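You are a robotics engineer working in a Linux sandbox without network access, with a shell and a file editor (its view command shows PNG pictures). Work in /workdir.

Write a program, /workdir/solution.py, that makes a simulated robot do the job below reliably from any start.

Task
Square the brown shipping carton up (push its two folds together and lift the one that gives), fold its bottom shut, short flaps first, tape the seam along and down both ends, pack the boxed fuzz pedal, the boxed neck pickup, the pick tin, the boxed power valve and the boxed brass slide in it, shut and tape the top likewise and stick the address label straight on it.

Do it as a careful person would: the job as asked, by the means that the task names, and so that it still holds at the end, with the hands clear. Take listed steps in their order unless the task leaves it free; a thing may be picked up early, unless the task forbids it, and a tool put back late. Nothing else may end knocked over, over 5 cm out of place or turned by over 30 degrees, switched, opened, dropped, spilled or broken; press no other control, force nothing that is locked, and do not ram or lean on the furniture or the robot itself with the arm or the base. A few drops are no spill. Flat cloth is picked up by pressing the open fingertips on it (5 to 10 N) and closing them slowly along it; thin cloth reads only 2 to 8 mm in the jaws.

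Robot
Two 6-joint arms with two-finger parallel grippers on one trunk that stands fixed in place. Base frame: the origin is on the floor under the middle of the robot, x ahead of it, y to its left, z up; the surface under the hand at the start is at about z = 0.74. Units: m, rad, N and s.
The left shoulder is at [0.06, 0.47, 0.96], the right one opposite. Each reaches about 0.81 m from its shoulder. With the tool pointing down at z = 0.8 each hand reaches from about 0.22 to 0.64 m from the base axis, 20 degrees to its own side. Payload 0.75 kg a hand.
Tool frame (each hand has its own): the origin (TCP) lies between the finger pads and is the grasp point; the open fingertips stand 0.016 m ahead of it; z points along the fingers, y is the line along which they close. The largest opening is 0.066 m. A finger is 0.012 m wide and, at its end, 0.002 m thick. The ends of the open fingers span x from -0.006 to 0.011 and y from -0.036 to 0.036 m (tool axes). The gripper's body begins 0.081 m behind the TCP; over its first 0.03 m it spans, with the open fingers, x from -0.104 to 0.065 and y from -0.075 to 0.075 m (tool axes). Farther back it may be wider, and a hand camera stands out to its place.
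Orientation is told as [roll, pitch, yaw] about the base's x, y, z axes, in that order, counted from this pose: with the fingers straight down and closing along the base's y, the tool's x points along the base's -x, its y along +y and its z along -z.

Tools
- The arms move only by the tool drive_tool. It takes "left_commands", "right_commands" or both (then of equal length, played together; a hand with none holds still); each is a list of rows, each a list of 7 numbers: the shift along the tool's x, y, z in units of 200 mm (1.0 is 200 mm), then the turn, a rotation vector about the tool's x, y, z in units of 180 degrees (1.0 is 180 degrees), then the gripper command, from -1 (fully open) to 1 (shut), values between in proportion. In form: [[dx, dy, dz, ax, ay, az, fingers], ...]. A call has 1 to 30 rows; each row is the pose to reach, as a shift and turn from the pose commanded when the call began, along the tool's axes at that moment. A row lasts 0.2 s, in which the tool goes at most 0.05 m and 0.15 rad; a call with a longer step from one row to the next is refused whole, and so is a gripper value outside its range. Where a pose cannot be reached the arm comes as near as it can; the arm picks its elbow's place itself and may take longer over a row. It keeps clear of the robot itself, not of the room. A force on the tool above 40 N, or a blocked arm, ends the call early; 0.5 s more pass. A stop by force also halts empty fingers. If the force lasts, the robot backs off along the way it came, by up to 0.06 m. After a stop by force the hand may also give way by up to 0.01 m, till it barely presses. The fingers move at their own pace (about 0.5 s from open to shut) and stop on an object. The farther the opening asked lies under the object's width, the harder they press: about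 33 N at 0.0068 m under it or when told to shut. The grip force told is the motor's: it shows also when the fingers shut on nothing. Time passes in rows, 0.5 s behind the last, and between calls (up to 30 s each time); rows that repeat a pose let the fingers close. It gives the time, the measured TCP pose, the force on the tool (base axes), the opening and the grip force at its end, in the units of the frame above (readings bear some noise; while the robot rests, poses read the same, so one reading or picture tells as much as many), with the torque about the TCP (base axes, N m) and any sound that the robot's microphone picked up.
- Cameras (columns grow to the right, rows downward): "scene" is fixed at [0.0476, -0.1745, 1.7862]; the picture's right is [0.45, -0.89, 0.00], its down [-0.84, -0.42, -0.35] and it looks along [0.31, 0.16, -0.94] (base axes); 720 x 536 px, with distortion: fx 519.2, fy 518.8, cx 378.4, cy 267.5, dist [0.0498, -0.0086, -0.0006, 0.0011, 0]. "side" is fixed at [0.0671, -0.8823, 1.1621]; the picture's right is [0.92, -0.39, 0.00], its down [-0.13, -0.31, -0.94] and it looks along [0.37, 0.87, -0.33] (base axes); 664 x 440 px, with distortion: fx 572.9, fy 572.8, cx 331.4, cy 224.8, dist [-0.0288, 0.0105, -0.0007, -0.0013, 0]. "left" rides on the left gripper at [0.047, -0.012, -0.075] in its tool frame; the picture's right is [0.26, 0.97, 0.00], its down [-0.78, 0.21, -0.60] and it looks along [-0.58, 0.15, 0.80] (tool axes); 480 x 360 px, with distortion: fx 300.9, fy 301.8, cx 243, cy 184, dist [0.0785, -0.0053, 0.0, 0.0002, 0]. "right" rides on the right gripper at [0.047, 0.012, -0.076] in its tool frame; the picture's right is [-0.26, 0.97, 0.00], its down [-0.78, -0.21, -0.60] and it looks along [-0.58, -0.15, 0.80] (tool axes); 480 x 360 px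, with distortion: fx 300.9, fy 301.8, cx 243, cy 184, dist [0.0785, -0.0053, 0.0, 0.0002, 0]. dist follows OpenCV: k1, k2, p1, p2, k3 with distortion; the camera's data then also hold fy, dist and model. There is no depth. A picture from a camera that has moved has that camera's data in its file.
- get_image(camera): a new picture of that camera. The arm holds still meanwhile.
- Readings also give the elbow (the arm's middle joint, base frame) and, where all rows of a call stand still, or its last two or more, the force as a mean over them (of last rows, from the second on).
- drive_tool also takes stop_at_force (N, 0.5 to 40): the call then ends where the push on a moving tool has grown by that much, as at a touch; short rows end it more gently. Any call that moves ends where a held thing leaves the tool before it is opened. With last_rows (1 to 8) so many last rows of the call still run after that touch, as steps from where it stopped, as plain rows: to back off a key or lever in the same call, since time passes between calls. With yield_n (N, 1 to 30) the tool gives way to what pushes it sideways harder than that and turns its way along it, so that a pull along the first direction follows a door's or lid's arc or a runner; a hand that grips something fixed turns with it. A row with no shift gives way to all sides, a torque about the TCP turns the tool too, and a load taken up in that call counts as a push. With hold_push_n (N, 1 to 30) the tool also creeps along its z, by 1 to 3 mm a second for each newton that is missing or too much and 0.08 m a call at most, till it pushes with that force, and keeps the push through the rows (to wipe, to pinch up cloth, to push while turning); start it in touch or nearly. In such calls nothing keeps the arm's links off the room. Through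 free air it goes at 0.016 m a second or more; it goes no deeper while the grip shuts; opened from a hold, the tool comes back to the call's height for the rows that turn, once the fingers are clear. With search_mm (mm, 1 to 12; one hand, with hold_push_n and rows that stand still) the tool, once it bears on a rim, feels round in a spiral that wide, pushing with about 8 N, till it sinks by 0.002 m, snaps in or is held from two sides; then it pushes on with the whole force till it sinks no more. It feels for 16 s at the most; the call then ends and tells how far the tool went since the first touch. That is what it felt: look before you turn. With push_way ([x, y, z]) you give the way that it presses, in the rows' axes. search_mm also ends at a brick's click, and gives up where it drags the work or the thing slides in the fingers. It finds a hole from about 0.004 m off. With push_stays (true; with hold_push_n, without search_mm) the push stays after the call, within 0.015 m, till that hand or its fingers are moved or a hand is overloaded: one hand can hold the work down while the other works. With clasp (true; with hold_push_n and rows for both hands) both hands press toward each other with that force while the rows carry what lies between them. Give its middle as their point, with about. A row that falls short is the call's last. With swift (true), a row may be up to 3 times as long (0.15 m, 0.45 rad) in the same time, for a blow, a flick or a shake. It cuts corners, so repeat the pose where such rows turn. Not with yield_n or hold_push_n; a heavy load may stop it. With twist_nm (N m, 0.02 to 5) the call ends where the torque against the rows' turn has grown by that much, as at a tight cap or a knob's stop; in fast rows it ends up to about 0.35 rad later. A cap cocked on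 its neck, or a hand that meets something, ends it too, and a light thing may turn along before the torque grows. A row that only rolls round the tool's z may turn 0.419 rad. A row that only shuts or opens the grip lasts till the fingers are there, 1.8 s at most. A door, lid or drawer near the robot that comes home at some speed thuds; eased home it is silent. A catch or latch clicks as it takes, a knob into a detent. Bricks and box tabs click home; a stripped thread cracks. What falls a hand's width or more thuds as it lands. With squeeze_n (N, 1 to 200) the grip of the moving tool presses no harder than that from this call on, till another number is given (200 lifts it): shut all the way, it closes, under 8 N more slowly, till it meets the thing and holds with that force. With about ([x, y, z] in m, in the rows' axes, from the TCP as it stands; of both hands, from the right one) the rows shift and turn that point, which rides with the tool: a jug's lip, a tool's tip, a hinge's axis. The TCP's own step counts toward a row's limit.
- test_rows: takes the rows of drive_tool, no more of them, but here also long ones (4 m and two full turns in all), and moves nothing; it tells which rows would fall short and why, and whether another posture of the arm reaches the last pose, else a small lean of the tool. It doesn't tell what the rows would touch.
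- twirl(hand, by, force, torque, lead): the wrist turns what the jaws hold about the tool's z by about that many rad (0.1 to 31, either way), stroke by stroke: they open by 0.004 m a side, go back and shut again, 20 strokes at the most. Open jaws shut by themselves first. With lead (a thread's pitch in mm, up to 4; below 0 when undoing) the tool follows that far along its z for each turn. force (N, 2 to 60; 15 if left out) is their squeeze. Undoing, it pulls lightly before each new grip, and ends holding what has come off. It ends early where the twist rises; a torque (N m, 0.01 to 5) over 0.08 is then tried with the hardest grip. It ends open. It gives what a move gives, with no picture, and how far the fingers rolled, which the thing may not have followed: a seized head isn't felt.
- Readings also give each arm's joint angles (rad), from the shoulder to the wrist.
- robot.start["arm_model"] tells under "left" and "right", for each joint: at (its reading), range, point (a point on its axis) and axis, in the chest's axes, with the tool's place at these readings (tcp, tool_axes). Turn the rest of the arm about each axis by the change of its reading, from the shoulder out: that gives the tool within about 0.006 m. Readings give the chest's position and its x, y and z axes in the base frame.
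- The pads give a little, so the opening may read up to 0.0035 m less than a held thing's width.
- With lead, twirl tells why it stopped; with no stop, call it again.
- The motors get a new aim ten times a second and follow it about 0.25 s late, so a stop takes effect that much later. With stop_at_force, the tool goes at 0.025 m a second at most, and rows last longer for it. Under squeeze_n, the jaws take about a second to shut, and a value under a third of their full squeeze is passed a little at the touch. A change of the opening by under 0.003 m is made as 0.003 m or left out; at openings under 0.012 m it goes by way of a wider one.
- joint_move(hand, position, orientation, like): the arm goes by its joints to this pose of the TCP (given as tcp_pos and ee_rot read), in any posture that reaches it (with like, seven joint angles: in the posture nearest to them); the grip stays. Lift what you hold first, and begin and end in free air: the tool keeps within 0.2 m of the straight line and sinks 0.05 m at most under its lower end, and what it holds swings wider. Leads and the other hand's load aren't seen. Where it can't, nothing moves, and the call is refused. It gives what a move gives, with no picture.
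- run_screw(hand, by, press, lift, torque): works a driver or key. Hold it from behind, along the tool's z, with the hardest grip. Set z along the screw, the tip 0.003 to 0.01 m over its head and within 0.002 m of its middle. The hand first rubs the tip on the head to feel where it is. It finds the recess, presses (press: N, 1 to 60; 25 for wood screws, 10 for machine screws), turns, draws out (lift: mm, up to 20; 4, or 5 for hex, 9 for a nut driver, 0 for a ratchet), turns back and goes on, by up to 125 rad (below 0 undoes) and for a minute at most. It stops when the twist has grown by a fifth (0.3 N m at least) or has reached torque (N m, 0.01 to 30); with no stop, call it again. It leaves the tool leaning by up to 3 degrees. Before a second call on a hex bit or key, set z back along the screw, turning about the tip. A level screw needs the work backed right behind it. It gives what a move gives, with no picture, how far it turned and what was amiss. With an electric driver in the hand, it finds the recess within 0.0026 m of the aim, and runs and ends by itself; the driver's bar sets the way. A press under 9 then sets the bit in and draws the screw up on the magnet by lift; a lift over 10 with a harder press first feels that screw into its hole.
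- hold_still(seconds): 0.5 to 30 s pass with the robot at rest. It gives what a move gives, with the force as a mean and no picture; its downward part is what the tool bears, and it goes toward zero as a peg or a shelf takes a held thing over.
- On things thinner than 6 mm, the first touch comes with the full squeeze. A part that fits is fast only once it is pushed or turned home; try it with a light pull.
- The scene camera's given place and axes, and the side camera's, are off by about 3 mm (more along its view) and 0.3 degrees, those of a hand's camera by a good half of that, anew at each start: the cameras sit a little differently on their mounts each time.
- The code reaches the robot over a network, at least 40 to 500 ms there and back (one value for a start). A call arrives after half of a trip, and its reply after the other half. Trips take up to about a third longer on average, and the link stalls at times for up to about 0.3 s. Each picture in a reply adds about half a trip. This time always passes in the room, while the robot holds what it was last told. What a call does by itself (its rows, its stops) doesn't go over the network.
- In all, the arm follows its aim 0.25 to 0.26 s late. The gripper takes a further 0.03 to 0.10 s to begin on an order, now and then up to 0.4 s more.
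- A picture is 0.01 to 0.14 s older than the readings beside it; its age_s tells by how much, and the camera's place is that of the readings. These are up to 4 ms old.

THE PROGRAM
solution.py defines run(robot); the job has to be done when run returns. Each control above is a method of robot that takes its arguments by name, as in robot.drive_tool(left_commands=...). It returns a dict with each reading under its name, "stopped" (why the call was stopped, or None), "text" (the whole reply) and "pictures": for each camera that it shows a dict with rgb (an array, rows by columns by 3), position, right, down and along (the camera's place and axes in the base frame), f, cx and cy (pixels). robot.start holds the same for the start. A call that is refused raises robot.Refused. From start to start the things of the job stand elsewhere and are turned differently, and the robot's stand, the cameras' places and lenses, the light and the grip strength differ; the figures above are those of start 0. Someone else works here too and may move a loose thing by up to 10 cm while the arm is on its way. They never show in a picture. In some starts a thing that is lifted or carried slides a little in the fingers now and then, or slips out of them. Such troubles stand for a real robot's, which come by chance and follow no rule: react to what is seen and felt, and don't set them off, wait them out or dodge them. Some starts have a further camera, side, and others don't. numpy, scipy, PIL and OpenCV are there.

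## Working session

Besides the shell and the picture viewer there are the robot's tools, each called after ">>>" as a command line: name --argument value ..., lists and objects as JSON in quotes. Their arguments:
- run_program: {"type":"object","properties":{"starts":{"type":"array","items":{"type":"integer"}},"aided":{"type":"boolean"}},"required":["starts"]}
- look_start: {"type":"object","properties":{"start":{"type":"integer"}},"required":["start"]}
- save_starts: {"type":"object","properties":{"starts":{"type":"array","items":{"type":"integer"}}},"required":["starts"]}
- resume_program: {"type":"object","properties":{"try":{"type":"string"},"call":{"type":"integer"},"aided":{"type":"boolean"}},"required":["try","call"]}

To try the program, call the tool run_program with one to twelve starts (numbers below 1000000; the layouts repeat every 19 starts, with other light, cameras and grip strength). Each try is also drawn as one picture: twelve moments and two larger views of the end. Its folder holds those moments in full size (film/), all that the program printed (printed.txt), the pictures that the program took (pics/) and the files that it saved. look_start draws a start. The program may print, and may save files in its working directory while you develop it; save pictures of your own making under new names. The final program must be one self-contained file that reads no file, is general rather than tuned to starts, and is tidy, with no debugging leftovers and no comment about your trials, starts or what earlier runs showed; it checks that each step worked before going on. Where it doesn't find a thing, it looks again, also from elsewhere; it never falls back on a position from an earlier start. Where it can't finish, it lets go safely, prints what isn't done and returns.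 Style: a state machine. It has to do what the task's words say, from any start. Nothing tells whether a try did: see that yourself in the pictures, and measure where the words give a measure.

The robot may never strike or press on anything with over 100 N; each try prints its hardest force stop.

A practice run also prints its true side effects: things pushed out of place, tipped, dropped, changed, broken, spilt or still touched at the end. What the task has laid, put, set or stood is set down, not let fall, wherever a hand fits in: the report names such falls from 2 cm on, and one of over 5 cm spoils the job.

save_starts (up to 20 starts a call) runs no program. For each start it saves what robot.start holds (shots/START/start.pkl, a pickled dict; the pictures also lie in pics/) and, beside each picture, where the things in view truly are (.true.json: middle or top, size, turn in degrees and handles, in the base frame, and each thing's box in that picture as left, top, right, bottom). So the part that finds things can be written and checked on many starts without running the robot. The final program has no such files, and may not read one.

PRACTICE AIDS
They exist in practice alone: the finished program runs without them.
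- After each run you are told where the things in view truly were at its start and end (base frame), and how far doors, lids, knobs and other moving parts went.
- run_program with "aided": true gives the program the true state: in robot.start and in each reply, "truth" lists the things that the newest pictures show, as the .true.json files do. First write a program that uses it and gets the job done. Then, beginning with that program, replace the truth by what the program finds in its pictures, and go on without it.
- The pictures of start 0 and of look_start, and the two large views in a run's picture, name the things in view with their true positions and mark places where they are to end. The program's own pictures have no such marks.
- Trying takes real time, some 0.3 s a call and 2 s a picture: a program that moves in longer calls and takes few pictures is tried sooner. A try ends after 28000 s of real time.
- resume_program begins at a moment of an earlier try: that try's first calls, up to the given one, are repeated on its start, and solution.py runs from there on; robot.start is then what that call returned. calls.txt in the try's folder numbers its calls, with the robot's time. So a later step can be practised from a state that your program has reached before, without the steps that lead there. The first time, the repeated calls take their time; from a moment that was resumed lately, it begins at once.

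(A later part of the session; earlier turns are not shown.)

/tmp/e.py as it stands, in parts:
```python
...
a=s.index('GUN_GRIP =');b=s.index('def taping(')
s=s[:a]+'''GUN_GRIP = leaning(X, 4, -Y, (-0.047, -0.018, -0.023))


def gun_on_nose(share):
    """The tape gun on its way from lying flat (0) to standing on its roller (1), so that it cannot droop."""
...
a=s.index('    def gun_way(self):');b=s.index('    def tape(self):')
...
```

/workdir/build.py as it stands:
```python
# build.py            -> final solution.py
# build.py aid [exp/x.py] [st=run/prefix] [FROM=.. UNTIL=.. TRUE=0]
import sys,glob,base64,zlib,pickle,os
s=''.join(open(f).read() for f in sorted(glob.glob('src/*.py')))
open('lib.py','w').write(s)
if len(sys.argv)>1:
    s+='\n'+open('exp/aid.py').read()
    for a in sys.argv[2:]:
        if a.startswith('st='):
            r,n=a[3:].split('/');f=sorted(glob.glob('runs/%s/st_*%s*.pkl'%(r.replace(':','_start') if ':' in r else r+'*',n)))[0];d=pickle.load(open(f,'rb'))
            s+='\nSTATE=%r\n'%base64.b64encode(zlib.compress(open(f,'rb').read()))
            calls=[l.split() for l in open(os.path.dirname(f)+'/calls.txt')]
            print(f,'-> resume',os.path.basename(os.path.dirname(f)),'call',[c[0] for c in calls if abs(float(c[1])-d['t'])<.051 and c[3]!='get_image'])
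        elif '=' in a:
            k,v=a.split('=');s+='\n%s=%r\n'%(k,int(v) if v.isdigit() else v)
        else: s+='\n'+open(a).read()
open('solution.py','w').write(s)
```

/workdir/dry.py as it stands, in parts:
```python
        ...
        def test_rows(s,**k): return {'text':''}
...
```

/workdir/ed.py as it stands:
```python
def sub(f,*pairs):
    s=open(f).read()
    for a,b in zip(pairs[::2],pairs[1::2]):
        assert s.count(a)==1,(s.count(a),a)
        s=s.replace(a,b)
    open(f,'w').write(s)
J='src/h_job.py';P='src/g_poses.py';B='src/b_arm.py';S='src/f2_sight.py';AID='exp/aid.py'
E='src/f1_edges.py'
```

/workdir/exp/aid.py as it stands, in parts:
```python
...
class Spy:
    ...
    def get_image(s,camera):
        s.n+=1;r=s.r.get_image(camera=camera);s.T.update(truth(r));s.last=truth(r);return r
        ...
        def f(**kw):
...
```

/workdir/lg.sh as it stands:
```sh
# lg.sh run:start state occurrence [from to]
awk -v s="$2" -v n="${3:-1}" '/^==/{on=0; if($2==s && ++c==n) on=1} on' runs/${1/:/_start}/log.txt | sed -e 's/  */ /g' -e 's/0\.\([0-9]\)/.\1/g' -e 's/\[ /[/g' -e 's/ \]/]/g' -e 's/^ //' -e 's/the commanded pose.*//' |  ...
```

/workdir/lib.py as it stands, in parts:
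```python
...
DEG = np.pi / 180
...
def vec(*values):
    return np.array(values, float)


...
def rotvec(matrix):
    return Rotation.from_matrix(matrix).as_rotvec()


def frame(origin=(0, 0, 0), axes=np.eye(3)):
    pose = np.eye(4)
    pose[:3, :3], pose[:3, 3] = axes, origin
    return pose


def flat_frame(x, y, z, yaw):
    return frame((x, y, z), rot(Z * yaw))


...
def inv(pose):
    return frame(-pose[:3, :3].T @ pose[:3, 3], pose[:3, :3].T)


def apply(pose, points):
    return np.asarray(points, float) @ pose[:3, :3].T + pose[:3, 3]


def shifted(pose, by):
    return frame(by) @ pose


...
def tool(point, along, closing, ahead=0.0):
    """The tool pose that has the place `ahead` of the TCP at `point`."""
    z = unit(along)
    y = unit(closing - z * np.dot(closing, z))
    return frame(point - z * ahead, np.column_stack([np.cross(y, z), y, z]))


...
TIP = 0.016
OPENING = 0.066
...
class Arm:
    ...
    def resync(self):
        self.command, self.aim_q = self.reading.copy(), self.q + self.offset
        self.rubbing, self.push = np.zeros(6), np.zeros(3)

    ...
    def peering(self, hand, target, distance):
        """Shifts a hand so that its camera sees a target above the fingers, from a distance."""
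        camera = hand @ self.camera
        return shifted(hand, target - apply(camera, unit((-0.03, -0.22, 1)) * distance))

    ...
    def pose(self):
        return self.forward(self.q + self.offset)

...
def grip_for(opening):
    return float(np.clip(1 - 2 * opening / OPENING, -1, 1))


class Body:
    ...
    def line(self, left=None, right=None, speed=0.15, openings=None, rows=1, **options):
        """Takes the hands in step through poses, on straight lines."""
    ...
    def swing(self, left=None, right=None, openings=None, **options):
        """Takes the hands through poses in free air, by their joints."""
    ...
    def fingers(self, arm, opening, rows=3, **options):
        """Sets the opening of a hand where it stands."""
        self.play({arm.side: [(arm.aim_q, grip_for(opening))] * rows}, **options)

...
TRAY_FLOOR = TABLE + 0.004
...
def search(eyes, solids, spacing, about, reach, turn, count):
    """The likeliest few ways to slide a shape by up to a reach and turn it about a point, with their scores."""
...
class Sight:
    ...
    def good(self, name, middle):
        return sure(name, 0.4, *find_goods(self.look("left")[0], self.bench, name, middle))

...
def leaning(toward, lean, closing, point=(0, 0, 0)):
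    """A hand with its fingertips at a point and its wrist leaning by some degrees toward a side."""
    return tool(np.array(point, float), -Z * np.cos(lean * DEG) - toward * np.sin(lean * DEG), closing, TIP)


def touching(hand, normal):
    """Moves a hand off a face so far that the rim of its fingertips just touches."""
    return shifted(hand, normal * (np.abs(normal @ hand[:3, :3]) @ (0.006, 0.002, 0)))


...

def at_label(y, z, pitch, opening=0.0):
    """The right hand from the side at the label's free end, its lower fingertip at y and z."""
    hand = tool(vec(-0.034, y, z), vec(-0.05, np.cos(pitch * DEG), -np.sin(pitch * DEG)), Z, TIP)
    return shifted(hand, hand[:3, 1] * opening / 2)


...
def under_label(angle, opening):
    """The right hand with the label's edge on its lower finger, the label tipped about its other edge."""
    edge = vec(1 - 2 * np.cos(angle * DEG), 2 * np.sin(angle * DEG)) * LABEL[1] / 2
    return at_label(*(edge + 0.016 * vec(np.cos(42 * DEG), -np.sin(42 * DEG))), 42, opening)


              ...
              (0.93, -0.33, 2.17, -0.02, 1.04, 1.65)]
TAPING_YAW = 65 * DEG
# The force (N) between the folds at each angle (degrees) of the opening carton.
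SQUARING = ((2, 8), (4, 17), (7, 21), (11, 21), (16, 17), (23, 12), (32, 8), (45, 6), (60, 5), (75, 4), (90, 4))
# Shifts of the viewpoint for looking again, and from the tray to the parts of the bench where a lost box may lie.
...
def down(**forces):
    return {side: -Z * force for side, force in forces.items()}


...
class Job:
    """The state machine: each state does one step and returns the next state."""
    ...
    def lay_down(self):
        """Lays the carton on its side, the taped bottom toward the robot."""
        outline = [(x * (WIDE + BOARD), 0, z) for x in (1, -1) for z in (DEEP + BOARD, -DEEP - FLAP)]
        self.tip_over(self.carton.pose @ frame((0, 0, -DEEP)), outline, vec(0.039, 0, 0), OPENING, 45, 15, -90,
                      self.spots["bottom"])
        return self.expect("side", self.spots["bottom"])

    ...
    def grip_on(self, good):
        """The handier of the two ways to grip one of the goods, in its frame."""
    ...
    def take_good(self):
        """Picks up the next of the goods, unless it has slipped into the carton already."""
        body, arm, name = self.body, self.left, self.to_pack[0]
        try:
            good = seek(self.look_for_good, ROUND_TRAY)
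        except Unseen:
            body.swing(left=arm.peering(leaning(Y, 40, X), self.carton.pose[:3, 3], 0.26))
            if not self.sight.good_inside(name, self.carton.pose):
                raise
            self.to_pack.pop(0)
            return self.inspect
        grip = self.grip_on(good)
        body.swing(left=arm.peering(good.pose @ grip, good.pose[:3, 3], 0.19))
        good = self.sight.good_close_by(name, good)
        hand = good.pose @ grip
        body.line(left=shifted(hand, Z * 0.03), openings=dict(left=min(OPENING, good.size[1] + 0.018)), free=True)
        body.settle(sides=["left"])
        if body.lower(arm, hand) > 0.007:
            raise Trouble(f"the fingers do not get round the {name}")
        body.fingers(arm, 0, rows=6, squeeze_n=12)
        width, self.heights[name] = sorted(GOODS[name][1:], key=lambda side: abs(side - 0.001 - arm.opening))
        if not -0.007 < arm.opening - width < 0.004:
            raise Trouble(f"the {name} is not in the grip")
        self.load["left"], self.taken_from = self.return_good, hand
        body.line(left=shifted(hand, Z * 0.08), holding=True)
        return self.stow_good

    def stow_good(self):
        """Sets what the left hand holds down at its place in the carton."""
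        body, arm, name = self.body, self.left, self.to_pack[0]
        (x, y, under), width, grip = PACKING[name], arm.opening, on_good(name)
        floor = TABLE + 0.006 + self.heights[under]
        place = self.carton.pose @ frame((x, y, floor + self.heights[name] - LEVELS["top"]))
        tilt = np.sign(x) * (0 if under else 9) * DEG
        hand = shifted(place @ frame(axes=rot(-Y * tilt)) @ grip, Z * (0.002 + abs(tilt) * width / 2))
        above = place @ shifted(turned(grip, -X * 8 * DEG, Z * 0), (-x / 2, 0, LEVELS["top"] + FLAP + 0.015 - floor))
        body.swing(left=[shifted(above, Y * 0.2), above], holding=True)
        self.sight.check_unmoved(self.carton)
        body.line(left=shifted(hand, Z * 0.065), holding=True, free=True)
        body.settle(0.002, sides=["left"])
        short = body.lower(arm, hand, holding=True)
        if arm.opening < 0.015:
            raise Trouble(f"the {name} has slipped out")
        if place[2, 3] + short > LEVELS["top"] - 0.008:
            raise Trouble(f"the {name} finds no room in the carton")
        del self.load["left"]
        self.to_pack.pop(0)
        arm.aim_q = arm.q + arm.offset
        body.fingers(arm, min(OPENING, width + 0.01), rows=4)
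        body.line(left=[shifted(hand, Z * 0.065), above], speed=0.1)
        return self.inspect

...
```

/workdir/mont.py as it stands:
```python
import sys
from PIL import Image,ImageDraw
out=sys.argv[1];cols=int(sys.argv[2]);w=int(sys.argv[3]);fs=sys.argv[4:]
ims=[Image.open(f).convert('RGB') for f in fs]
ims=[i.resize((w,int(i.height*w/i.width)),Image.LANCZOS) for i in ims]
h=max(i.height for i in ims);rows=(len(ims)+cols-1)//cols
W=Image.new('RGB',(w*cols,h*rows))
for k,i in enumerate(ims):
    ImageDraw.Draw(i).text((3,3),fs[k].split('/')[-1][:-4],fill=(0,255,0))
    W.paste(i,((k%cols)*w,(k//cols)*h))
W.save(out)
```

>>> resume_program --try "112_start66" --call 416 --aided false

```text
start 66: the program ran to its end; ended at 721 s after 102 calls; force stops 0; side effects: none; picture: runs/114_start66/film.png
truly, at the start (base frame, m): brown shipping carton middle [0.328, -0.01, 0.742], turned -79.0 degrees; boxed fuzz pedal middle [0.415, 0.307, 0.768], turned -88.0 degrees; brown shipping carton inside top [0.284, -0.019, 0.813], turned -79.0 degrees; boxed neck pickup middle [0.332, 0.312, 0.759], turned -93.0 degrees; pick tin middle [0.25, 0.322, 0.754], turned -85.0 degrees; boxed power valve middle [0.395, 0.209, 0.762], turned 1.0 degrees; boxed brass slide middle [0.265, 0.22, 0.759], turned -4.0 degrees; address label middle [0.262, -0.45, 0.815], turned -90.0 degrees; patch plug middle [0.448, 0.416, 0.75], turned -90.0 degrees; patch plug middle [0.448, 0.456, 0.75], turned -90.0 degrees; brown shipping carton left bottom flap middle [0.241, 0.003, 0.748], turned to 0.0 degrees (shut 90.0, open 0.0); brown shipping carton front bottom flap middle [0.243, -0.027, 0.742], turned to 0.0 degrees (shut 90.0, open 0.0); brown shipping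 carton left wall middle [0.322, 0.019, 0.748], turned to 2.0 degrees (shut 90.0, open 0.0); brown shipping carton back bottom flap middle [0.271, -0.164, 0.751], turned to 0.0 degrees (shut 90.0, open 0.0); patch plug middle [0.448, 0.488, 0.75], turned -90.0 degrees; brown shipping carton back wall middle [0.355, -0.147, 0.751], turned to 178.0 degrees (shut 90.0, open 0.0)
truly, at the end (base frame, m): brown shipping carton middle [0.42, 0.008, 0.792], turned -96.0 degrees; boxed fuzz pedal middle [0.377, 0.034, 0.771], turned -92.0 degrees; brown shipping carton inside top [0.349, 0.016, 0.748], turned -96.0 degrees; boxed neck pickup middle [0.324, 0.054, 0.762], turned -96.0 degrees; pick tin middle [0.21, 0.234, 0.754], turned -84.0 degrees; boxed power valve middle [0.326, 0.055, 0.795], turned -95.0 degrees; boxed brass slide middle [0.318, -0.033, 0.762], turned 85.0 degrees; address label middle [0.262, -0.45, 0.815], turned -90.0 degrees; order tray middle [0.306, 0.268, 0.746], turned -89.0 degrees; label feeder middle [0.3, -0.45, 0.777], turned -90.0 degrees; brown shipping carton left top flap middle [0.359, 0.114, 0.875], turned to 0.0 degrees (shut 90.0, open 0.0); brown shipping carton left wall middle [0.359, 0.114, 0.792], turned to 87.3 degrees (shut 90.0, open 0.0); patch plug middle [0.448, 0.416, 0.75], turned -90.0 degrees; red tape gun middle [0.379, -0.314, 0.769], turned -1.0 degrees; patch plug middle [0.448, 0.456, 0.75], turned -90.0 degrees; brown shipping carton left bottom flap middle [0.357, 0.078, 0.746], turned to 89.8 degrees (shut 90.0, open 0.0)
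truly, parts that move: brown shipping carton left bottom flap turns from 90 (shut) to 0 (open) degrees: 0 at the start, 0 to 89.8 on the way, 89.8 at the end; brown shipping carton front bottom flap turns from 90 (shut) to 0 (open) degrees: 0 at the start, 0 to 0 on the way, 0 at the end; brown shipping carton left wall turns from 90 (shut) to 0 (open) degrees: 2 at the start, 2 to 87.3 on the way, 87.3 at the end; brown shipping carton back bottom flap turns from 90 (shut) to 0 (open) degrees: 0 at the start, 0 to 0 on the way, 0 at the end; brown shipping carton back wall turns from 90 (shut) to 0 (open) degrees: 178 at the start, 178 to 178 on the way, 178 at the end; brown shipping carton left top flap turns from 90 (shut) to 0 (open) degrees: 0 at the start, 0 to 0 on the way, 0 at the end; brown shipping carton right top flap turns from 90 (shut) to 0 (open) degrees: 0 at the start, 0 to 0 on the way, 0 at the end; brown shipping carton back top flap turns from 90 (shut) to 0 (open) degrees: -32.6 at the start, -32.6 to -32.6 on the way, -32.6 at the end
grip yaw 90 [['0.290?', '0.290?', '0.290?'], ['0.290?', '0.290?', '0.290?']]
grip yaw 60 [['0.230', '0.222', '0.214'], ['0.230', '0.222', '0.214']]
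grip yaw 30 [['0.218', '0.210', '0.202'], ['0.218', '0.210', '0.202']]
grip yaw 0 [['0.194', '0.186', '0.178'], ['0.194', '0.186', '0.178']]
grip yaw -30 [['0.218', '0.210', '0.202'], ['0.218', '0.210', '0.202']]
grip yaw -60 [['0.230', '0.222', '0.214'], ['0.230', '0.222', '0.214']]
grip yaw -90 [['0.226', '0.218', '0.210'], ['0.226', '0.218', '0.210']]
grip yaw 180 [['0.194', '0.182', '0.178'], ['0.194', '0.182', '0.178']]
drag 15 ['0.178', '0.178', '0.174', '0.206']
drag 25 ['0.174', '0.174', '-', '-']
drag 35 ['0.174', '0.174', '-', '-']
label 0.05 [['0.226', '0.226'], ['0.242', '0.246'], ['0.246', '0.250'], ['0.246', '0.230'], ['0.226', '0.226']]
label 0.15 [['0.222', '0.222'], ['0.238', '0.234'], ['0.242', '0.238'], ['0.234', '0.218'], ['0.222', '0.218']]
label 0.25 [['0.214', '0.214'], ['0.230', '0.226'], ['0.234', '0.230'], ['0.226', '0.214'], ['0.222', '0.214']]
label 0.35 [['0.214', '0.206'], ['0.222', '0.214'], ['0.226', '0.218'], ['0.226', '0.214'], ['0.226', '0.218']]
```

```bash
cd /workdir; for r in runs/107* runs/112*; do echo -n "${r: -2}: "; grep -h "good_close_by" $r/log.txt | sed -E 's/.*close_by ([a-z]+) .* e\[(.*)\] q (.*)/\1[\2]/; s/ +/ /g' | tr '\n' ' '; grep -h "\*label " $r/log.txt | sed -n 2p| sed -E 's/.* e\[(.*)\] q.*/L[\1]/; s/ +/ /g'; done; grep -h "take_good:" runs/107*/log.txt runs/112*/log.txt | sed -E 's/ +/ /g' | awk '{ if (match($0,/F\[[^]]*\]/)) {s=substr($0,RSTART+2,RLENGTH-3); n=split(s,a," "); if (a[3]>9) print }}' | cut -c1-120
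```

```text
54: pickup[ 0 0 -6 0] slide[ 0 0 -3 0] pedal[ 0 0 -5 0] valve[ 0 -1 -2 0] tin[ 0 -1 -9 0] L[-4 -2 0 0]
55: pickup[ 0 2 -5 0] slide[ 1 1 -3 1] pedal[ 1 1 -5 0] valve[ 1 1 -3 0] tin[ 0 -2 -8 0] L[ 1 -1 1 0]
56: pickup[-8 5 -1 0] slide[-7 3 0 1] pedal[-8 3 -2 0] valve[-6 4 1 0] tin[-10 1 -6 1] L[-4 2 1 1]
57: pickup[ 6 -1 -3 0] slide[ 5 -1 -1 0] pedal[ 6 -1 -1 0] valve[ 5 -1 0 0] tin[ 6 -2 -6 0] L[ 2 -12 1 -1]
58: pickup[-1 1 -1 1] slide[0 1 0 0] pedal[-1 2 1 0] valve[0 2 2 0] tin[-1 -2 -5 1] L[0 1 2 1]
59: 60: pickup[-1 -1 -6 0] slide[-1 -3 -1 0] pedal[ 1 -3 -3 0] valve[-1 -4 -1 0] tin[ 0 -4 -8 0] L[-7 -3 -2 0]
61: pickup[-3 0 -1 0] slide[-3 0 1 1] pedal[-3 -1 0 0] valve[-3 -1 2 0] tin[-3 -2 -4 0] L[-6 -1 1 0]
62: pickup[ 0 -2 -4 0] slide[-1 -1 -2 0] pedal[-1 -3 -1 -1] valve[-1 -3 1 -1] tin[-1 -3 -7 -1] L[-10 -2 1 0]
63: pickup[ 6 0 -2 0] slide[5 0 0 1] pedal[ 5 -1 0 0] valve[ 5 -2 2 0] tin[ 5 -1 -5 0] L[ 0 -2 3 0]
64: pickup[ 6 -6 -1 0] slide[ 5 -6 0 -1] pedal[ 6 -7 1 -1] valve[ 5 -7 2 -1] tin[ 6 -7 -5 0] L[-4 -6 3 0]
65: pickup[-5 5 0 0] slide[-4 5 1 1] pedal[-4 7 1 1] valve[-4 6 3 1] tin[-5 3 -5 1] L[3 3 4 1]
66: pickup[ 4 3 -6 0] slide[ 4 3 -3 0] pedal[ 3 3 -4 0] valve[ 4 4 -2 0] tin[ 2 1 -8 0] tin[ 2 -1 -8 1] tin[ 3 -1 -8 1] tin[ 3 -1 -8 1] tin[ 3 -1 -8 0] tin[ 3 -1 -8 1] tin[ 3 -1 -8 1] 67: pickup[-5 0 -2 1] slide[-4 0 -1 2] pedal[-5 0 1 0] valve[-4 0 3 0] tin[-5 -3 -5 1] L[-1 -2 4 1]
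68: pickup[ 1 -1 -2 0] slide[ 2 -1 -1 0] pedal[ 1 -1 -1 0] valve[ 1 -1 0 0] tin[ 1 -4 -5 0] L[-1 -1 0 0]
69: pickup[ 3 1 -1 0] slide[4 1 0 1] pedal[3 1 1 0] valve[3 1 3 0] tin[ 2 -2 -4 0] L[6 0 4 1]
405 591.6 take_good:1752 | l[0.252 0.42 0.746] e[ 2 -1 6] F[-7 2 34] g0.0640 
406 594.2 take_good:1754 | l[0.257 0.42 0.745] e[ 7 -1 5] F[-1 2 24] g0.0464 
516 806.0 take_good:1754 | l[0.348 0.471 0.742] e[-2 1 1] F[-2 0 10] g0.0456 
406 660.8 take_good:1752 | l[0.256 0.37 0.748] e[1 0 5] F[-5 4 31] g0.0640 
407 663.6 take_good:1754 | l[0.262 0.369 0.747] e[6 0 4] F[ 0 3 18] g0.0464 
423 759.7 take_good:1752 | l[0.347 0.322 0.746] e[-2 1 2] F[-4 1 10] g0.0655 
471 705.5 take_good:1752 | l[0.35 0.368 0.742] e[1 0 1] F[-2 2 14] g0.0660 
472 708.9 take_good:1754 | l[0.35 0.367 0.742] e[ 0 -1 1] F[-1 0 16] g0.0456 
415 757.9 take_good:1785 | l[0.251 0.418 0.747] e[ 2 -1 5] F[-8 4 39] g0.0633 
416 672.0 take_good:1785 | l[0.257 0.424 0.749] e[2 0 5] F[-2 0 19] g0.0645 
417 675.0 take_good:1787 | l[0.261 0.423 0.748] e[5 0 4] F[ 0 1 10] g0.0465 
406 670.7 take_good:1785 | l[0.254 0.322 0.747] e[1 0 6] F[-6 6 34] g0.0636 
407 674.9 take_good:1787 | l[0.26 0.32 0.743] e[ 7 -3 2] F[ 4 0 14] g0.0000 
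413 594.1 take_good:1785 | l[0.346 0.418 0.745] e[ 1 -2 2] F[-2 0 10] g0.0657 
414 598.1 take_good:1787 | l[0.347 0.418 0.745] e[ 2 -2 2] F[-1 0 12] g0.0454 
404 692.9 take_good:1785 | l[0.252 0.32 0.75 ] e[0 0 5] F[-3 6 26] g0.0648 
405 696.1 take_good:1787 | l[0.256 0.319 0.748] e[ 4 -1 4] F[ 0 2 19] g0.0468 
```

```bash
cd /workdir; sed -n 60,113p src/f2_sight.py; sed -n 140,197p src/f2_sight.py; grep -n "def locate" -A22 src/f1_edges.py
```

```text
def fit_carton(eyes, guess, flaps_too=False):
    def vary(values):
        x, y, yaw, rack, near, far = (*values, 0, 0)[:6]
        return Carton(guess.stance, guess.pose @ flat_frame(x, y, 0, yaw), max(guess.rack + rack, 2),
                      tuple(np.add(guess.flaps, (near, far, 0))))

    return fit(eyes, carton_shape, vary, (0.02, 0.02, 0.15, 10, 15, 15)[:6 if flaps_too else 4], 0.012)


def find_carton(eyes, guesses):
    """Searches round each guess, and then for the angles of the flaps."""
    seeds = []
    for guess in guesses:
        turn = (36 if guess.rack < 10 else 20) * DEG
        moves = search(eyes, carton_shape(guess), 0.024, guess.pose[:3, 3], 0.12, turn, 3)
        seeds += [(score, guess._replace(pose=move @ guess.pose)) for score, move in moves]
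    best = best_of(fit_carton(eyes, seed) for _, seed in sorted(seeds, key=lambda seed: -seed[0])[:4])
    if best.thing.stance in ("tube", "side") or best.thing.flaps == TAPED:
        return best
    for which in (0, 1, 2):
        tried = []
        for angle in (0, 50, 88) if which == 2 else range(-60, 56, 5):
            flaps = list(best.thing.flaps)
            flaps[which] = angle
            flaps[2] = 88 if max(flaps[:2]) > 36 else flaps[2]
            tried.append(match(eyes, carton_shape, best.thing._replace(flaps=tuple(flaps)), 0.012, best.shifts))
        best = best_of([best._replace(score=best.score + 12)] + tried)
    return fit_carton(eyes, best.thing, flaps_too=True)


def other_cartons(near, possible):
    """For each stance that is possible, guesses at a carton that is not as it was expected."""
    for stance, flaps in possible.items():
        racks = (2, 25, 50, 75, 100) if stance == "tube" else (70, 90, 110) if stance == "bottom" else (90,)
        yield [Carton(stance, flat_frame(*near.pose[:2, 3], LEVELS[stance], yaw * DEG), rack, flaps)
               for rack in racks for yaw in (-33, 0, 33, 66)]


def bench_tint(views):
    """The bench's colour in a camera's pictures, which tells the cast of that camera and of the light."""
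    grid = level_grid(np.arange(0.3, 0.6, 0.01), np.arange(-0.5, 0.6, 0.01), TABLE)
    light, tints = (np.vstack([view.sample(grid, image(view))[view.shows(grid)] for view in views])
                    for image in (lambda view: view.rgb, View.tints))
    return np.median(tints[light.sum(1) > np.median(light.sum(1))], axis=0)


def colours_at(view, bench, points):
    """For each point of a grid, the name of the thing whose colour it has."""
    apart = np.linalg.norm((view.sample(points, view.tints()) - bench)[..., None, :] - list(TINTS.values()), axis=-1)
    return np.where(view.shows(points) & (apart.min(-1) < 0.4), np.array(list(TINTS))[apart.argmin(-1)], "")


class Sight:
    """Finds the things of the job in fresh pictures."""

    def __init__(self, body):
        self.body, self.bench, self.eyes = body, None, []

    def look(self, *cameras):
        self.eyes = [Eye(self.body.look(camera)) for camera in cameras]
        return self.eyes

    def station(self, views, aside):
        """The tray on the left and the tape gun to the right of the carton, in the pictures of a look round."""
        def eyes_on(pose):
            around = apply(pose, level_grid(*[np.linspace(-0.2, 0.2, 9)] * 2, 0))
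            return [Eye(view) for view in views[:1] + sorted(views[1:], key=lambda view: view.shows(around).sum())[-3:]]

        self.bench = bench_tint([view for view in views if view.camera == "left"])
        guess = frame(vec(0.41, 0.32, TABLE) + aside)
        tray = sure("tray", 0.38, locate(eyes_on(guess), tray_shape, guess, 0.012, 0.16, 8))
        guess = shifted(tray, vec(0, -0.57, GUN_HEIGHT) + aside)
        return tray, sure("tape gun", 0.33, locate(eyes_on(guess), gun_shape, guess, 0.008, 0.12, 24))

    def carton(self, expected, possible):
        founds = [find_carton(self.look("scene", *SIDES), [expected])]
        if founds[0].quality < 0.42:
            founds += [find_carton(self.eyes, guesses) for guesses in other_cartons(expected, possible)]
        return sure("carton", 0.33, *founds)

    def check_unmoved(self, carton):
        """Makes sure that the carton is still where it was seen."""
        def shape(pose):
            return carton_shape(carton._replace(pose=pose))

        eyes = self.look("scene")
        near, far = (locate(eyes, shape, carton.pose, 0.012, *room) for room in ((0, 0), (0.12, 20)))
        found = far if far.quality > near.quality + 0.07 else near
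        distance, angle = gap(found.thing, carton.pose)
        if found.quality > 0.28 and (distance > 0.016 or angle > 8 * DEG):
            raise Trouble("the carton has been moved")

    def tape_on(self, carton):
        """Whether the last pictures show tape all along the seam and down both ends."""
        seam = [(0, y, 0.003) for y in np.linspace(-0.085, 0.085, 10)]
        seam += [(0, sign * (LONG + 0.003), z) for sign in (1, -1) for z in (-0.013, -0.029)]
        points = apply(carton.pose, np.array(seam)[:, None] + np.outer((-0.045, -0.008, 0.008, 0.045), X))
        orange = np.full(len(seam), np.nan)
        for eye in self.eyes:
            seen = eye.view.shows(points).all(1) & unhidden(points[:, 1], carton_shape(carton), eye.origin)
            contrast = eye.view.sample(points, eye.view.tints()) @ (1, -1, 0) @ (-0.5, 0.5, 0.5, -0.5)
            orange[seen] = np.fmax(orange, contrast)[seen]
        return not (orange < 0.25).any()

    def gun(self, guess):
        rough = sure("tape gun", 0.33, locate(self.look("scene", "right"), gun_shape, guess, 0.008, 0.12, 24))
        seeds = (turned(rough, Z * angle * DEG, apply(rough, REEL)) for angle in range(-9, 10, 3))
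        founds = (locate(self.eyes[1:], gun_shape, seed, 0.008, 0, 0, CLOSE_FIT) for seed in seeds)
        return sure("tape gun", 0.44, *founds)

144:def locate(eyes, shape, guess, spacing, reach, turn, shift=(0.02, 0.02, 1e-4), tilt=(1e-4, 1e-4, 0.15)):
145-    """Finds a rigid thing near a guess of its frame; shift and tilt tell how freely it may then be fitted."""
146-    def refine(seed):
147-        return fit(eyes, shape, lambda values: seed @ nudge(values), (*shift, *tilt), spacing)
148-
149-    moves = search(eyes, shape(guess), 2 * spacing, guess[:3, 3], reach, turn * DEG, 5)
150-    return best_of(refine(move @ guess) for _, move in moves)
```

```bash
cd /workdir; bash lg.sh 112:62 lay_down 1; bash lg.sh 112:63 lay_down 1; grep -A8 "== lay_down" runs/107_start56/log.txt >/dev/null; bash lg.sh 107:56 lay_down 1; grep -n "^==" runs/112_start62/log.txt | grep -A2 lay_down; awk '/== lay_down/{on=1} /== true_up/{on=0} on' runs/112_start62/log.txt | grep '\*'
```

```text
== 455.1
247 tip_over:1499 | l[.506 .192 1.11] e[0 -1 0] F[0 0 2] g.0655 | r[.533 -.176 1.131] e[1 2 2] F[-5 -1 -1] g.0660 
248 tip_over:1499 | l[.411 .195 1.062] e[2 -1 1] F[0 0 1] g.0655 | r[.434 -.194 1.064] e[2 1 3] F[-5 0 -1] g.0660 
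249 tip_over:1501 | l[.41 .148 .963] e[-1 -4 2] F[0 0 1] g.0655 | r[.428 -.145 .962] e[-1 4 1] F[0 0 1] g.0660 
*check_unmoved q .55 .55
251 tip_over:1503 | l[.415 .128 .861] e[2 -1 0] F[-3 1 3] g.0655 | r[.429 -.125 .859] e[1 1 -2] F[-3 -1 2] g.0660 
252 tip_over:1504 | l[.414 .128 .862] e[1 0 1] F[1 -1 1] g.0655 | r[.428 -.126 .859] e[0 0 -2] F[5 2 -3] g.0660 
253 tip_over:1504 | l[.412 .129 .86] e[-1 0 -1] F[4 -1 -2] g.0655 | r[.428 -.126 .861] e[0 0 0] F[5 1 -3] g.0660 
254 tip_over:1504 | l[.412 .128 .86] e[-1 0 -1] F[-1 0 -3] g.0655 
255 tip_over:1505 | l[.412 .105 .862] e[-2 -1 1] F[-5 4 2] g.0658 | r[.426 -.103 .863] e[-1 1 2] F[-3 -4 3] g.0658 
256 tip_over:1506 | l[.412 .103 .863] e[-2 -3 2] F[-6 8 3] g.0660 | r[.428 -.103 .863] e[1 1 2] F[0 -7 2] g.0660 
257 tip_over:1508 | l[.413 .103 .863] e[-3 -4 2] F[-6 10 3] g.0660 | r[.428 -.104 .862] e[2 1 1] F[6 -4 -2] g.0660 
258 tip_over:1509 | l[.383 .103 .87] e[1 -3 2] F[0 5 2] g.0655 | r[.378 -.103 .872] e[-1 2 4] F[1 -4 1] g.0660 
259 tip_over:1510 | l[.382 .102 .857] e[0 -3 6] F[-4 8 6] g.0655 | r[.378 -.104 .857] e[-1 1 6] F[-3 -7 5] g.0660 
260 tip_over:1511 | l[.38 .125 .853] e[-2 0 0] F[2 -2 -4] g.0655 | r[.378 -.125 .857] e[-1 0 4] F[3 2 -4] g.0660 
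261 tip_over:1512 | l[.382 .197 1.033] e[0 2 0] F[0 0 -2] g.0655 | r[.379 -.197 1.032] e[0 -1 -1] F[0 0 -4] g.0660 
== 395.2
240 tip_over:1499 | l[.607 .311 1.143] e[120 119 43] F[0 -2 2] g.0660 | r[.63 -.283 1.177] e[78 -107 33] F[-3 -1 0] g.0660 
241 change_posture:412 
242 tip_over:1499 | l[.405 .198 1.054] e[-1 2 -7] F[6 -1 -1] g.0660 
243 change_posture:412 
244 tip_over:1499 | r[.444 -.196 1.058] e[2 -3 -3] F[0 0 -4] g.0660 
245 tip_over:1501 | l[.408 .151 .958] e[-1 0 -3] F[-4 2 1] g.0660 | r[.44 -.145 .959] e[2 3 -2] F[1 0 2] g.0660 
*check_unmoved q .54 .54
247 tip_over:1503 | l[.414 .129 .862] e[2 1 1] F[-4 2 3] g.0660 | r[.437 -.124 .86] e[2 2 -1] F[-5 -2 2] g.0660 
248 tip_over:1504 | l[.414 .128 .861] e[2 0 0] F[4 -1 -1] g.0660 | r[.436 -.125 .858] e[0 0 -3] F[5 2 -2] g.0660 
249 tip_over:1504 | l[.411 .129 .86] e[-1 0 -1] F[4 -1 -3] g.0660 | r[.434 -.126 .861] e[-1 -1 0] F[4 2 -3] g.0660 
250 tip_over:1504 | l[.41 .128 .861] e[-2 0 0] F[-1 0 -3] g.0660 | r[.435 -.126 .863] e[0 0 2] F[-5 -1 1] g.0660 
251 tip_over:1505 | l[.411 .105 .861] e[-3 -1 0] F[-6 5 3] g.0660 | r[.433 -.103 .861] e[-1 0 0] F[-4 -5 3] g.0657 
252 tip_over:1506 | l[.412 .105 .861] e[-2 -2 0] F[-7 9 3] g.0660 | r[.435 -.103 .861] e[2 1 0] F[-3 -8 2] g.0660 
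253 tip_over:1508 | l[.413 .104 .862] e[-4 -3 1] F[-7 8 3] g.0660 | r[.434 -.104 .861] e[3 -1 0] F[8 -4 -3] g.0660 
254 tip_over:1509 | l[.38 .103 .868] e[-3 -3 0] F[0 6 2] g.0660 | r[.38 -.106 .872] e[2 0 4] F[1 -6 2] g.0660 
255 tip_over:1510 | l[.381 .101 .855] e[-2 -4 4] F[-4 8 7] g.0654 | r[.383 -.107 .856] e[5 -2 5] F[-2 -8 4] g.0660 
256 tip_over:1511 | l[.384 .126 .851] e[1 0 -2] F[2 -2 -4] g.0660 | r[.38 -.126 .855] e[2 -1 2] F[2 1 -4] g.0660 
257 tip_over:1512 | l[.381 .198 1.033] e[-1 3 0] F[-2 -1 -3] g.0660 | r[.373 -.199 1.034] e[-5 -3 1] F[0 1 -2] g.0660 
== 359.8
245 tip_over:1457 | l[.538 .267 1.121] e[-1 -1 -1] F[1 -1 2] g.0660 | r[.507 -.113 1.112] e[2 1 -2] F[-5 -2 -1] g.0660 
246 tip_over:1457 | l[.405 .253 1.061] e[0 0 0] F[1 -1 1] g.0660 | r[.444 -.136 1.061] e[2 1 0] F[-5 0 0] g.0660 
247 tip_over:1459 | l[.409 .208 .962] e[0 0 1] F[1 1 1] g.0660 | r[.436 -.09 .96] e[-1 1 -1] F[-2 0 2] g.0660 
*check_unmoved q .41 .41
249 tip_over:1461 | l[.412 .184 .864] e[1 -1 3] F[-2 1 2] g.0660 | r[.436 -.068 .862] e[0 1 1] F[-4 -3 1] g.0660 
250 tip_over:1462 | l[.412 .184 .861] e[1 -1 0] F[2 0 2] g.0660 | r[.436 -.068 .859] e[0 1 -2] F[4 2 -3] g.0660 
251 tip_over:1462 | l[.41 .185 .862] e[-1 0 1] F[0 -1 -1] g.0660 | r[.435 -.069 .861] e[-1 0 0] F[-1 1 -3] g.0660 
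252 tip_over:1462 | l[.412 .185 .86] e[1 0 -1] F[-3 0 1] g.0660 
253 tip_over:1463 | l[.414 .163 .86] e[1 0 -1] F[-6 5 4] g.0660 | r[.435 -.046 .863] e[2 1 2] F[-4 -6 3] g.0660 
254 tip_over:1464 | l[.414 .162 .86] e[0 -1 -1] F[-4 9 2] g.0660 | r[.436 -.045 .863] e[3 2 2] F[-3 -10 3] g.0660 
255 tip_over:1466 | l[.413 .162 .86] e[0 -2 -1] F[0 6 1] g.0660 | r[.435 -.046 .863] e[4 1 2] F[9 -4 -2] g.0660 
256 tip_over:1467 | l[.381 .159 .868] e[2 0 0] F[1 6 1] g.0660 | r[.376 -.05 .871] e[-1 2 3] F[2 -6 2] g.0660 
257 tip_over:1468 | l[.382 .159 .856] e[2 0 5] F[-4 9 6] g.0657 | r[.379 -.051 .857] e[2 2 6] F[-5 -11 5] g.0657 
258 tip_over:1469 | l[.382 .178 .852] e[2 0 -1] F[3 -2 -4] g.0660 | r[.379 -.073 .854] e[2 0 1] F[2 2 -4] g.0660 
259 tip_over:1470 | l[.379 .247 1.032] e[0 -1 -1] F[0 -1 -3] g.0660 | r[.376 -.144 1.034] e[-1 -2 1] F[0 0 -2] g.0660 
231:== lay_down 455.1
247:== inspect 490.7
250:== true_up 496.1
  *check_unmoved None q 0.55 0.55
  *carton top [0.376 0.004] -1 r92 [0 2 0] q 0.55
```

```bash
cd /workdir; sed -n 255,264p runs/112_start62/calls.txt; cat > solution.py <<'E'
def run(robot):
    for c in ('scene','side','left','right'):
        if c in robot.start['pictures'] or c!='side':
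            try: r=robot.get_image(camera=c)
            except robot.Refused: continue
    t=robot.get_image(camera='scene')['truth']
    print([(o['name'][22:],o.get('centre'),o.get('yaw'),o.get('tilt'),o.get('now')) for o in t if 'carton' in o['name']][:6])
E
```

```text
255 478.2 s drive_tool
256 479.8 s drive_tool
257 481.3 s drive_tool
258 484.9 s drive_tool
259 486.4 s drive_tool
260 488.2 s drive_tool
261 490.7 s drive_tool
262 496.1 s drive_tool
263 496.5 s get_image
264 497.6 s get_image
```

>>> resume_program --try "112_start62" --call 259 --aided true

```text
start 62: the program ran to its end; ended at 489 s after 4 calls; force stops 0; side effects: mo carton right is still touched; mo carton left is still touched; picture: runs/115_start62/film.png
truly, at the start (base frame, m): brown shipping carton middle [0.344, 0.115, 0.742], turned -74.0 degrees; boxed fuzz pedal middle [0.415, 0.407, 0.768], turned -88.0 degrees; brown shipping carton inside top [0.301, 0.103, 0.813], turned -74.0 degrees; boxed neck pickup middle [0.332, 0.412, 0.759], turned -93.0 degrees; pick tin middle [0.25, 0.422, 0.754], turned -85.0 degrees; boxed power valve middle [0.395, 0.309, 0.762], turned 1.0 degrees; boxed brass slide middle [0.265, 0.32, 0.759], turned -4.0 degrees; address label middle [0.262, -0.35, 0.815], turned -90.0 degrees; brown shipping carton back bottom flap middle [0.298, -0.043, 0.751], turned to 0.0 degrees (shut 90.0, open 0.0); brown shipping carton back wall middle [0.381, -0.02, 0.751], turned to 178.0 degrees (shut 90.0, open 0.0); brown shipping carton front bottom flap middle [0.26, 0.091, 0.742], turned to 0.0 degrees (shut 90.0, open 0.0); brown shipping carton left bottom flap middle [0.256, 0.121, 0.748], turned to 0.0 degrees (shut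 90.0, open 0.0); brown shipping carton left wall middle [0.335, 0.144, 0.748], turned to 2.0 degrees (shut 90.0, open 0.0); brown shipping carton back top flap middle [0.464, 0.003, 0.751], turned to 0.0 degrees (shut 90.0, open 0.0); order tray middle [0.33, 0.372, 0.746], turned -90.0 degrees; brown shipping carton front top flap middle [0.427, 0.138, 0.742], turned to 0.0 degrees (shut 90.0, open 0.0)
truly, at the end (base frame, m): brown shipping carton middle [0.488, 0.008, 0.778], turned -89.0 degrees; boxed fuzz pedal middle [0.415, 0.407, 0.768], turned -88.0 degrees; brown shipping carton inside top [0.405, 0.008, 0.795], turned -89.0 degrees; boxed neck pickup middle [0.332, 0.412, 0.759], turned -93.0 degrees; pick tin middle [0.25, 0.422, 0.754], turned -85.0 degrees; boxed power valve middle [0.395, 0.309, 0.762], turned 1.0 degrees; boxed brass slide middle [0.265, 0.32, 0.759], turned -4.0 degrees; address label middle [0.262, -0.35, 0.815], turned -90.0 degrees; brown shipping carton left wall middle [0.435, 0.107, 0.827], turned to 87.3 degrees (shut 90.0, open 0.0); brown shipping carton right wall middle [0.437, -0.097, 0.827], turned to 87.3 degrees (shut 90.0, open 0.0); brown shipping carton left bottom flap middle [0.404, 0.071, 0.792], turned to 89.9 degrees (shut 90.0, open 0.0); brown shipping carton right bottom flap middle [0.403, -0.062, 0.794], turned to 89.9 degrees (shut 90.0, open 0.0); brown shipping carton left top flap middle [0.491, 0.107, 0.887], turned to 0.0 degrees (shut 90.0, open 0.0); brown shipping carton right top flap middle [0.493, -0.097, 0.887], turned to 0.0 degrees (shut 90.0, open 0.0); brown shipping carton back wall middle [0.384, 0.001, 0.876], turned to 92.7 degrees (shut 90.0, open 0.0); red tape gun middle [0.361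, -0.203, 0.769], turned 1.0 degrees
truly, parts that move: brown shipping carton back bottom flap turns from 90 (shut) to 0 (open) degrees: 0 at the start, 0 to 90.4 on the way, 90.2 at the end; brown shipping carton back wall turns from 90 (shut) to 0 (open) degrees: 178 at the start, 45 to 178 on the way, 92.7 at the end; brown shipping carton front bottom flap turns from 90 (shut) to 0 (open) degrees: 0 at the start, 0 to 90.3 on the way, 90.2 at the end; brown shipping carton left bottom flap turns from 90 (shut) to 0 (open) degrees: 0 at the start, 0 to 102.2 on the way, 89.9 at the end; brown shipping carton left wall turns from 90 (shut) to 0 (open) degrees: 2 at the start, 2 to 135 on the way, 87.3 at the end; brown shipping carton back top flap turns from 90 (shut) to 0 (open) degrees: 0 at the start, -2.1 to 3.9 on the way, 1.3 at the end; brown shipping carton front top flap turns from 90 (shut) to 0 (open) degrees: 0 at the start, 0 to 5.8 on the way, 0.9 at the end; brown shipping carton left top flap turns from 90 (shut) to 0 (open) degrees: 0 at the start, 0 to 0 on the way, 0 at the end
[('', [0.488, 0.008, 0.778], -89.0, 47, None), ('inside', None, -89.0, None, None), ('left wall', [0.435, 0.107, 0.827], None, None, 87.3), ('right wall', [0.437, -0.097, 0.827], None, None, 87.3), ('left bottom flap', [0.404, 0.071, 0.792], None, None, 89.9), ('right bottom flap', [0.403, -0.062, 0.794], None, None, 89.9)]
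```

```bash
cd /workdir; ls runs/115_start62/pics | grep png; python3 mont.py v/a.png 3 420 $(ls runs/115_start62/pics/*_side.png | tail -1) $(ls runs/115_start62/pics/*_left.png | tail -1) $(ls runs/115_start62/pics/*_right.png | tail -1)
```

```text
303_scene.png
304_left.png
305_right.png
306_scene.pngls: cannot access 'runs/115_start62/pics/*_side.png': No such file or directory
```

View /workdir/v/a.png

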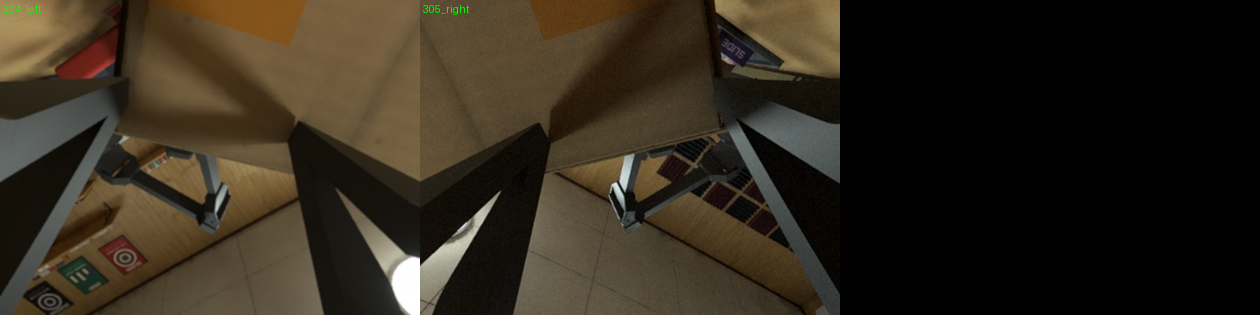

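```bash
cd /workdir; cp -r src old/src_112; python3 - <<'E'
from ed import *
sub(P,'''    hand = tool(vec(-0.034, y, z), vec(-0.05, np.cos(pitch * DEG), -np.sin(pitch * DEG)), Z, TIP)
''','''    cos, sin = np.cos(pitch * DEG), np.sin(pitch * DEG)
    hand = tool(vec(-0.036, y, z), vec(-SLANT, cos, -sin), vec(0, sin, cos), TIP)
''','''def at_label(y, z, pitch''','''SLANT = 0.2


def at_label(y, z, pitch''')
sub(J,'''outline, vec(0.039, 0, 0), OPENING, 45, 15, -90,
                      self.spots["bottom"])''','''outline, vec(0.039, 0, 0.011), OPENING, 45, 15, -90,
                      self.spots["bottom"])''',
'''        grip = self.grip_on(good)
        body.swing(left=arm.peering(good.pose @ grip''','''        if good.pose[0, 3] < NEAREST_GRIP:
            return self.draw_out(good)
        grip = self.grip_on(good)
        body.swing(left=arm.peering(good.pose @ grip''',
'''        hand = good.pose @ grip
        body.line(left=shifted(hand, Z * 0.03)''','''        hand = good.pose @ grip
        lowest = apply(hand, Z * TIP)[2] - abs(hand[2, 1]) * OPENING / 2
        hand = shifted(hand, Z * max(0, TRAY_FLOOR + 0.003 - lowest))
        body.line(left=shifted(hand, Z * 0.03)''',
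'''    def stow_good(self):''','''    def draw_out(self, good):
        """Slides one of the goods away from the trunk, where the open hand has no room."""
        body, start = self.body, touching(leaning(X, 25, Y, good.pose[:3, 3]), Z)
        end = shifted(start, X * (NEAREST_GRIP + 0.02 - good.pose[0, 3]))
        body.swing(left=start @ frame((0, 0, -0.08)), openings=dict(left=0.02))
        body.line(left=start @ frame((0, 0, -0.015)), free=True)
        body.line(left=start, speed=0.05, rows=3, pushes=down(left=4))
        body.line(left=end, speed=0.05, pushes=down(left=4))
        body.line(left=shifted(end, Z * 0.08), speed=0.1, openings=dict(left=OPENING))
        return self.take_good

    def stow_good(self):''',
'''TAPING_YAW = 65 * DEG
''','''TAPING_YAW = 65 * DEG
NEAREST_GRIP = 0.232        # how far ahead a thing has to lie for the open hand to clear the trunk
''')
E
cat > exp/reach.py <<'E'
def trial(arm,poses,R,g):
    rows=[[float(v) for v in (*(s[:3,3]/.2),*(rotvec(s[:3,:3])/np.pi),grip_for(g))] for s in (inv(arm.command)@p for p in poses)]
    t=R.r.test_rows(**{arm.side+'_commands':rows})['text'];m=re.search(r'short: row (\d+)',t)
    return int(m[1]) if m else 99,t
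def probe(job):
    global SLANT
    b=job.body;R=b.robot;a=job.right;a.offset*=0;a.resync()
    xs=np.arange(.27,.2,-.003)[:30]
    def first(arm,f,g):
        k,t=trial(arm,[f(x) for x in xs],R,g);return '%.0f%s'%(xs[k-1]*1e3,'' if 'body' in t else '?') if k<99 else '-'
    L=flat_frame(.3,-.4,.815,0);b.swing(right=L@shifted(under_label(0,.036),Z*.13));b.fingers(a,.036)
    for SLANT in(.05,.2,.27,.35):
        print('label',SLANT,[' '.join(first(a,lambda x:flat_frame(x,y,.815,0)@shifted(under_label(0,.036),-Y*off),.036) for off in(0,.022)) for y in(-.3,-.35,-.4,-.45,-.5)])
    return job.take_good
Job.probe=probe
E
awk 'length>120' src/*; python3 build.py aid exp/reach.py st=112:66/06892_take_good FROM=probe UNTIL=fold
```

```text
runs/112_start66/st_06892_take_good.pkl -> resume 112_start66 call ['416']
```

>>> resume_program --try "112_start66" --call 416 --aided true

```text
start 66: the program ran to its end; ended at 762 s after 82 calls; force stops 0; side effects: none; picture: runs/116_start66/film.png
truly, at the start (base frame, m): brown shipping carton middle [0.328, -0.01, 0.742], turned -79.0 degrees; boxed fuzz pedal middle [0.415, 0.307, 0.768], turned -88.0 degrees; brown shipping carton inside top [0.284, -0.019, 0.813], turned -79.0 degrees; boxed neck pickup middle [0.332, 0.312, 0.759], turned -93.0 degrees; pick tin middle [0.25, 0.322, 0.754], turned -85.0 degrees; boxed power valve middle [0.395, 0.209, 0.762], turned 1.0 degrees; boxed brass slide middle [0.265, 0.22, 0.759], turned -4.0 degrees; address label middle [0.262, -0.45, 0.815], turned -90.0 degrees; patch plug middle [0.448, 0.416, 0.75], turned -90.0 degrees; patch plug middle [0.448, 0.456, 0.75], turned -90.0 degrees; brown shipping carton left bottom flap middle [0.241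, 0.003, 0.748], turned to 0.0 degrees (shut 90.0, open 0.0); brown shipping carton front bottom flap middle [0.243, -0.027, 0.742], turned to 0.0 degrees (shut 90.0, open 0.0); brown shipping carton left wall middle [0.322, 0.019, 0.748], turned to 2.0 degrees (shut 90.0, open 0.0); brown shipping carton back bottom flap middle [0.271, -0.164, 0.751], turned to 0.0 degrees (shut 90.0, open 0.0); patch plug middle [0.448, 0.488, 0.75], turned -90.0 degrees; brown shipping carton back wall middle [0.355, -0.147, 0.751], turned to 178.0 degrees (shut 90.0, open 0.0)
truly, at the end (base frame, m): brown shipping carton middle [0.425, 0.007, 0.792], turned -96.0 degrees; boxed fuzz pedal middle [0.381, 0.033, 0.771], turned -93.0 degrees; brown shipping carton inside top [0.354, 0.015, 0.748], turned -96.0 degrees; boxed neck pickup middle [0.328, 0.054, 0.762], turned -97.0 degrees; pick tin middle [0.384, 0.038, 0.805], turned -96.0 degrees; boxed power valve middle [0.33, 0.055, 0.795], turned -95.0 degrees; boxed brass slide middle [0.322, -0.034, 0.762], turned 84.0 degrees; address label middle [0.262, -0.45, 0.815], turned -90.0 degrees; brown shipping carton right top flap middle [0.343, -0.09, 0.875], turned to 0.0 degrees (shut 90.0, open 0.0); brown shipping carton left top flap middle [0.364, 0.113, 0.875], turned to -0.3 degrees (shut 90.0, open 0.0); brown shipping carton right wall middle [0.343, -0.09, 0.792], turned to 87.3 degrees (shut 90.0, open 0.0); brown shipping carton back top flap middle [0.262, 0.018, 0.873], turned to -33.6 degrees (shut 90.0, open 0.0); red tape gun middle [0.379, -0.314, 0.769], turned -1.0 degrees; brown shipping carton left wall middle [0.364, 0.113, 0.792], turned to 87.3 degrees (shut 90.0, open 0.0); order tray middle [0.306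, 0.268, 0.746], turned -89.0 degrees; brown shipping carton front top flap middle [0.446, 0.005, 0.872], turned to -35.4 degrees (shut 90.0, open 0.0)
truly, parts that move: brown shipping carton left bottom flap turns from 90 (shut) to 0 (open) degrees: 0 at the start, 0 to 89.8 on the way, 89.8 at the end; brown shipping carton front bottom flap turns from 90 (shut) to 0 (open) degrees: 0 at the start, 0 to 90.1 on the way, 90.1 at the end; brown shipping carton left wall turns from 90 (shut) to 0 (open) degrees: 2 at the start, 2 to 87.3 on the way, 87.3 at the end; brown shipping carton back bottom flap turns from 90 (shut) to 0 (open) degrees: 0 at the start, 0 to 90.2 on the way, 90.1 at the end; brown shipping carton back wall turns from 90 (shut) to 0 (open) degrees: 178 at the start, 92.7 to 178 on the way, 92.7 at the end; brown shipping carton left top flap turns from 90 (shut) to 0 (open) degrees: 0 at the start, -0.3 to 14.7 on the way, -0.3 at the end; brown shipping carton right top flap turns from 90 (shut) to 0 (open) degrees: 0 at the start, 0 to 0 on the way, 0 at the end; brown shipping carton back top flap turns from 90 (shut) to 0 (open) degrees: -32.6 at the start, -63.7 to -32.6 on the way, -33.6 at the end
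label 0.05 ['231 231', '240 246', '246 249', '246 231', '231 231']
label 0.2 ['219 219', '222 225', '228 231', '225 222', '222 219']
label 0.27 ['216 216', '216 219', '219 222', '219 216', '216 216']
label 0.35 ['216 216', '216 216', '216 216', '216 216', '216 216']
```

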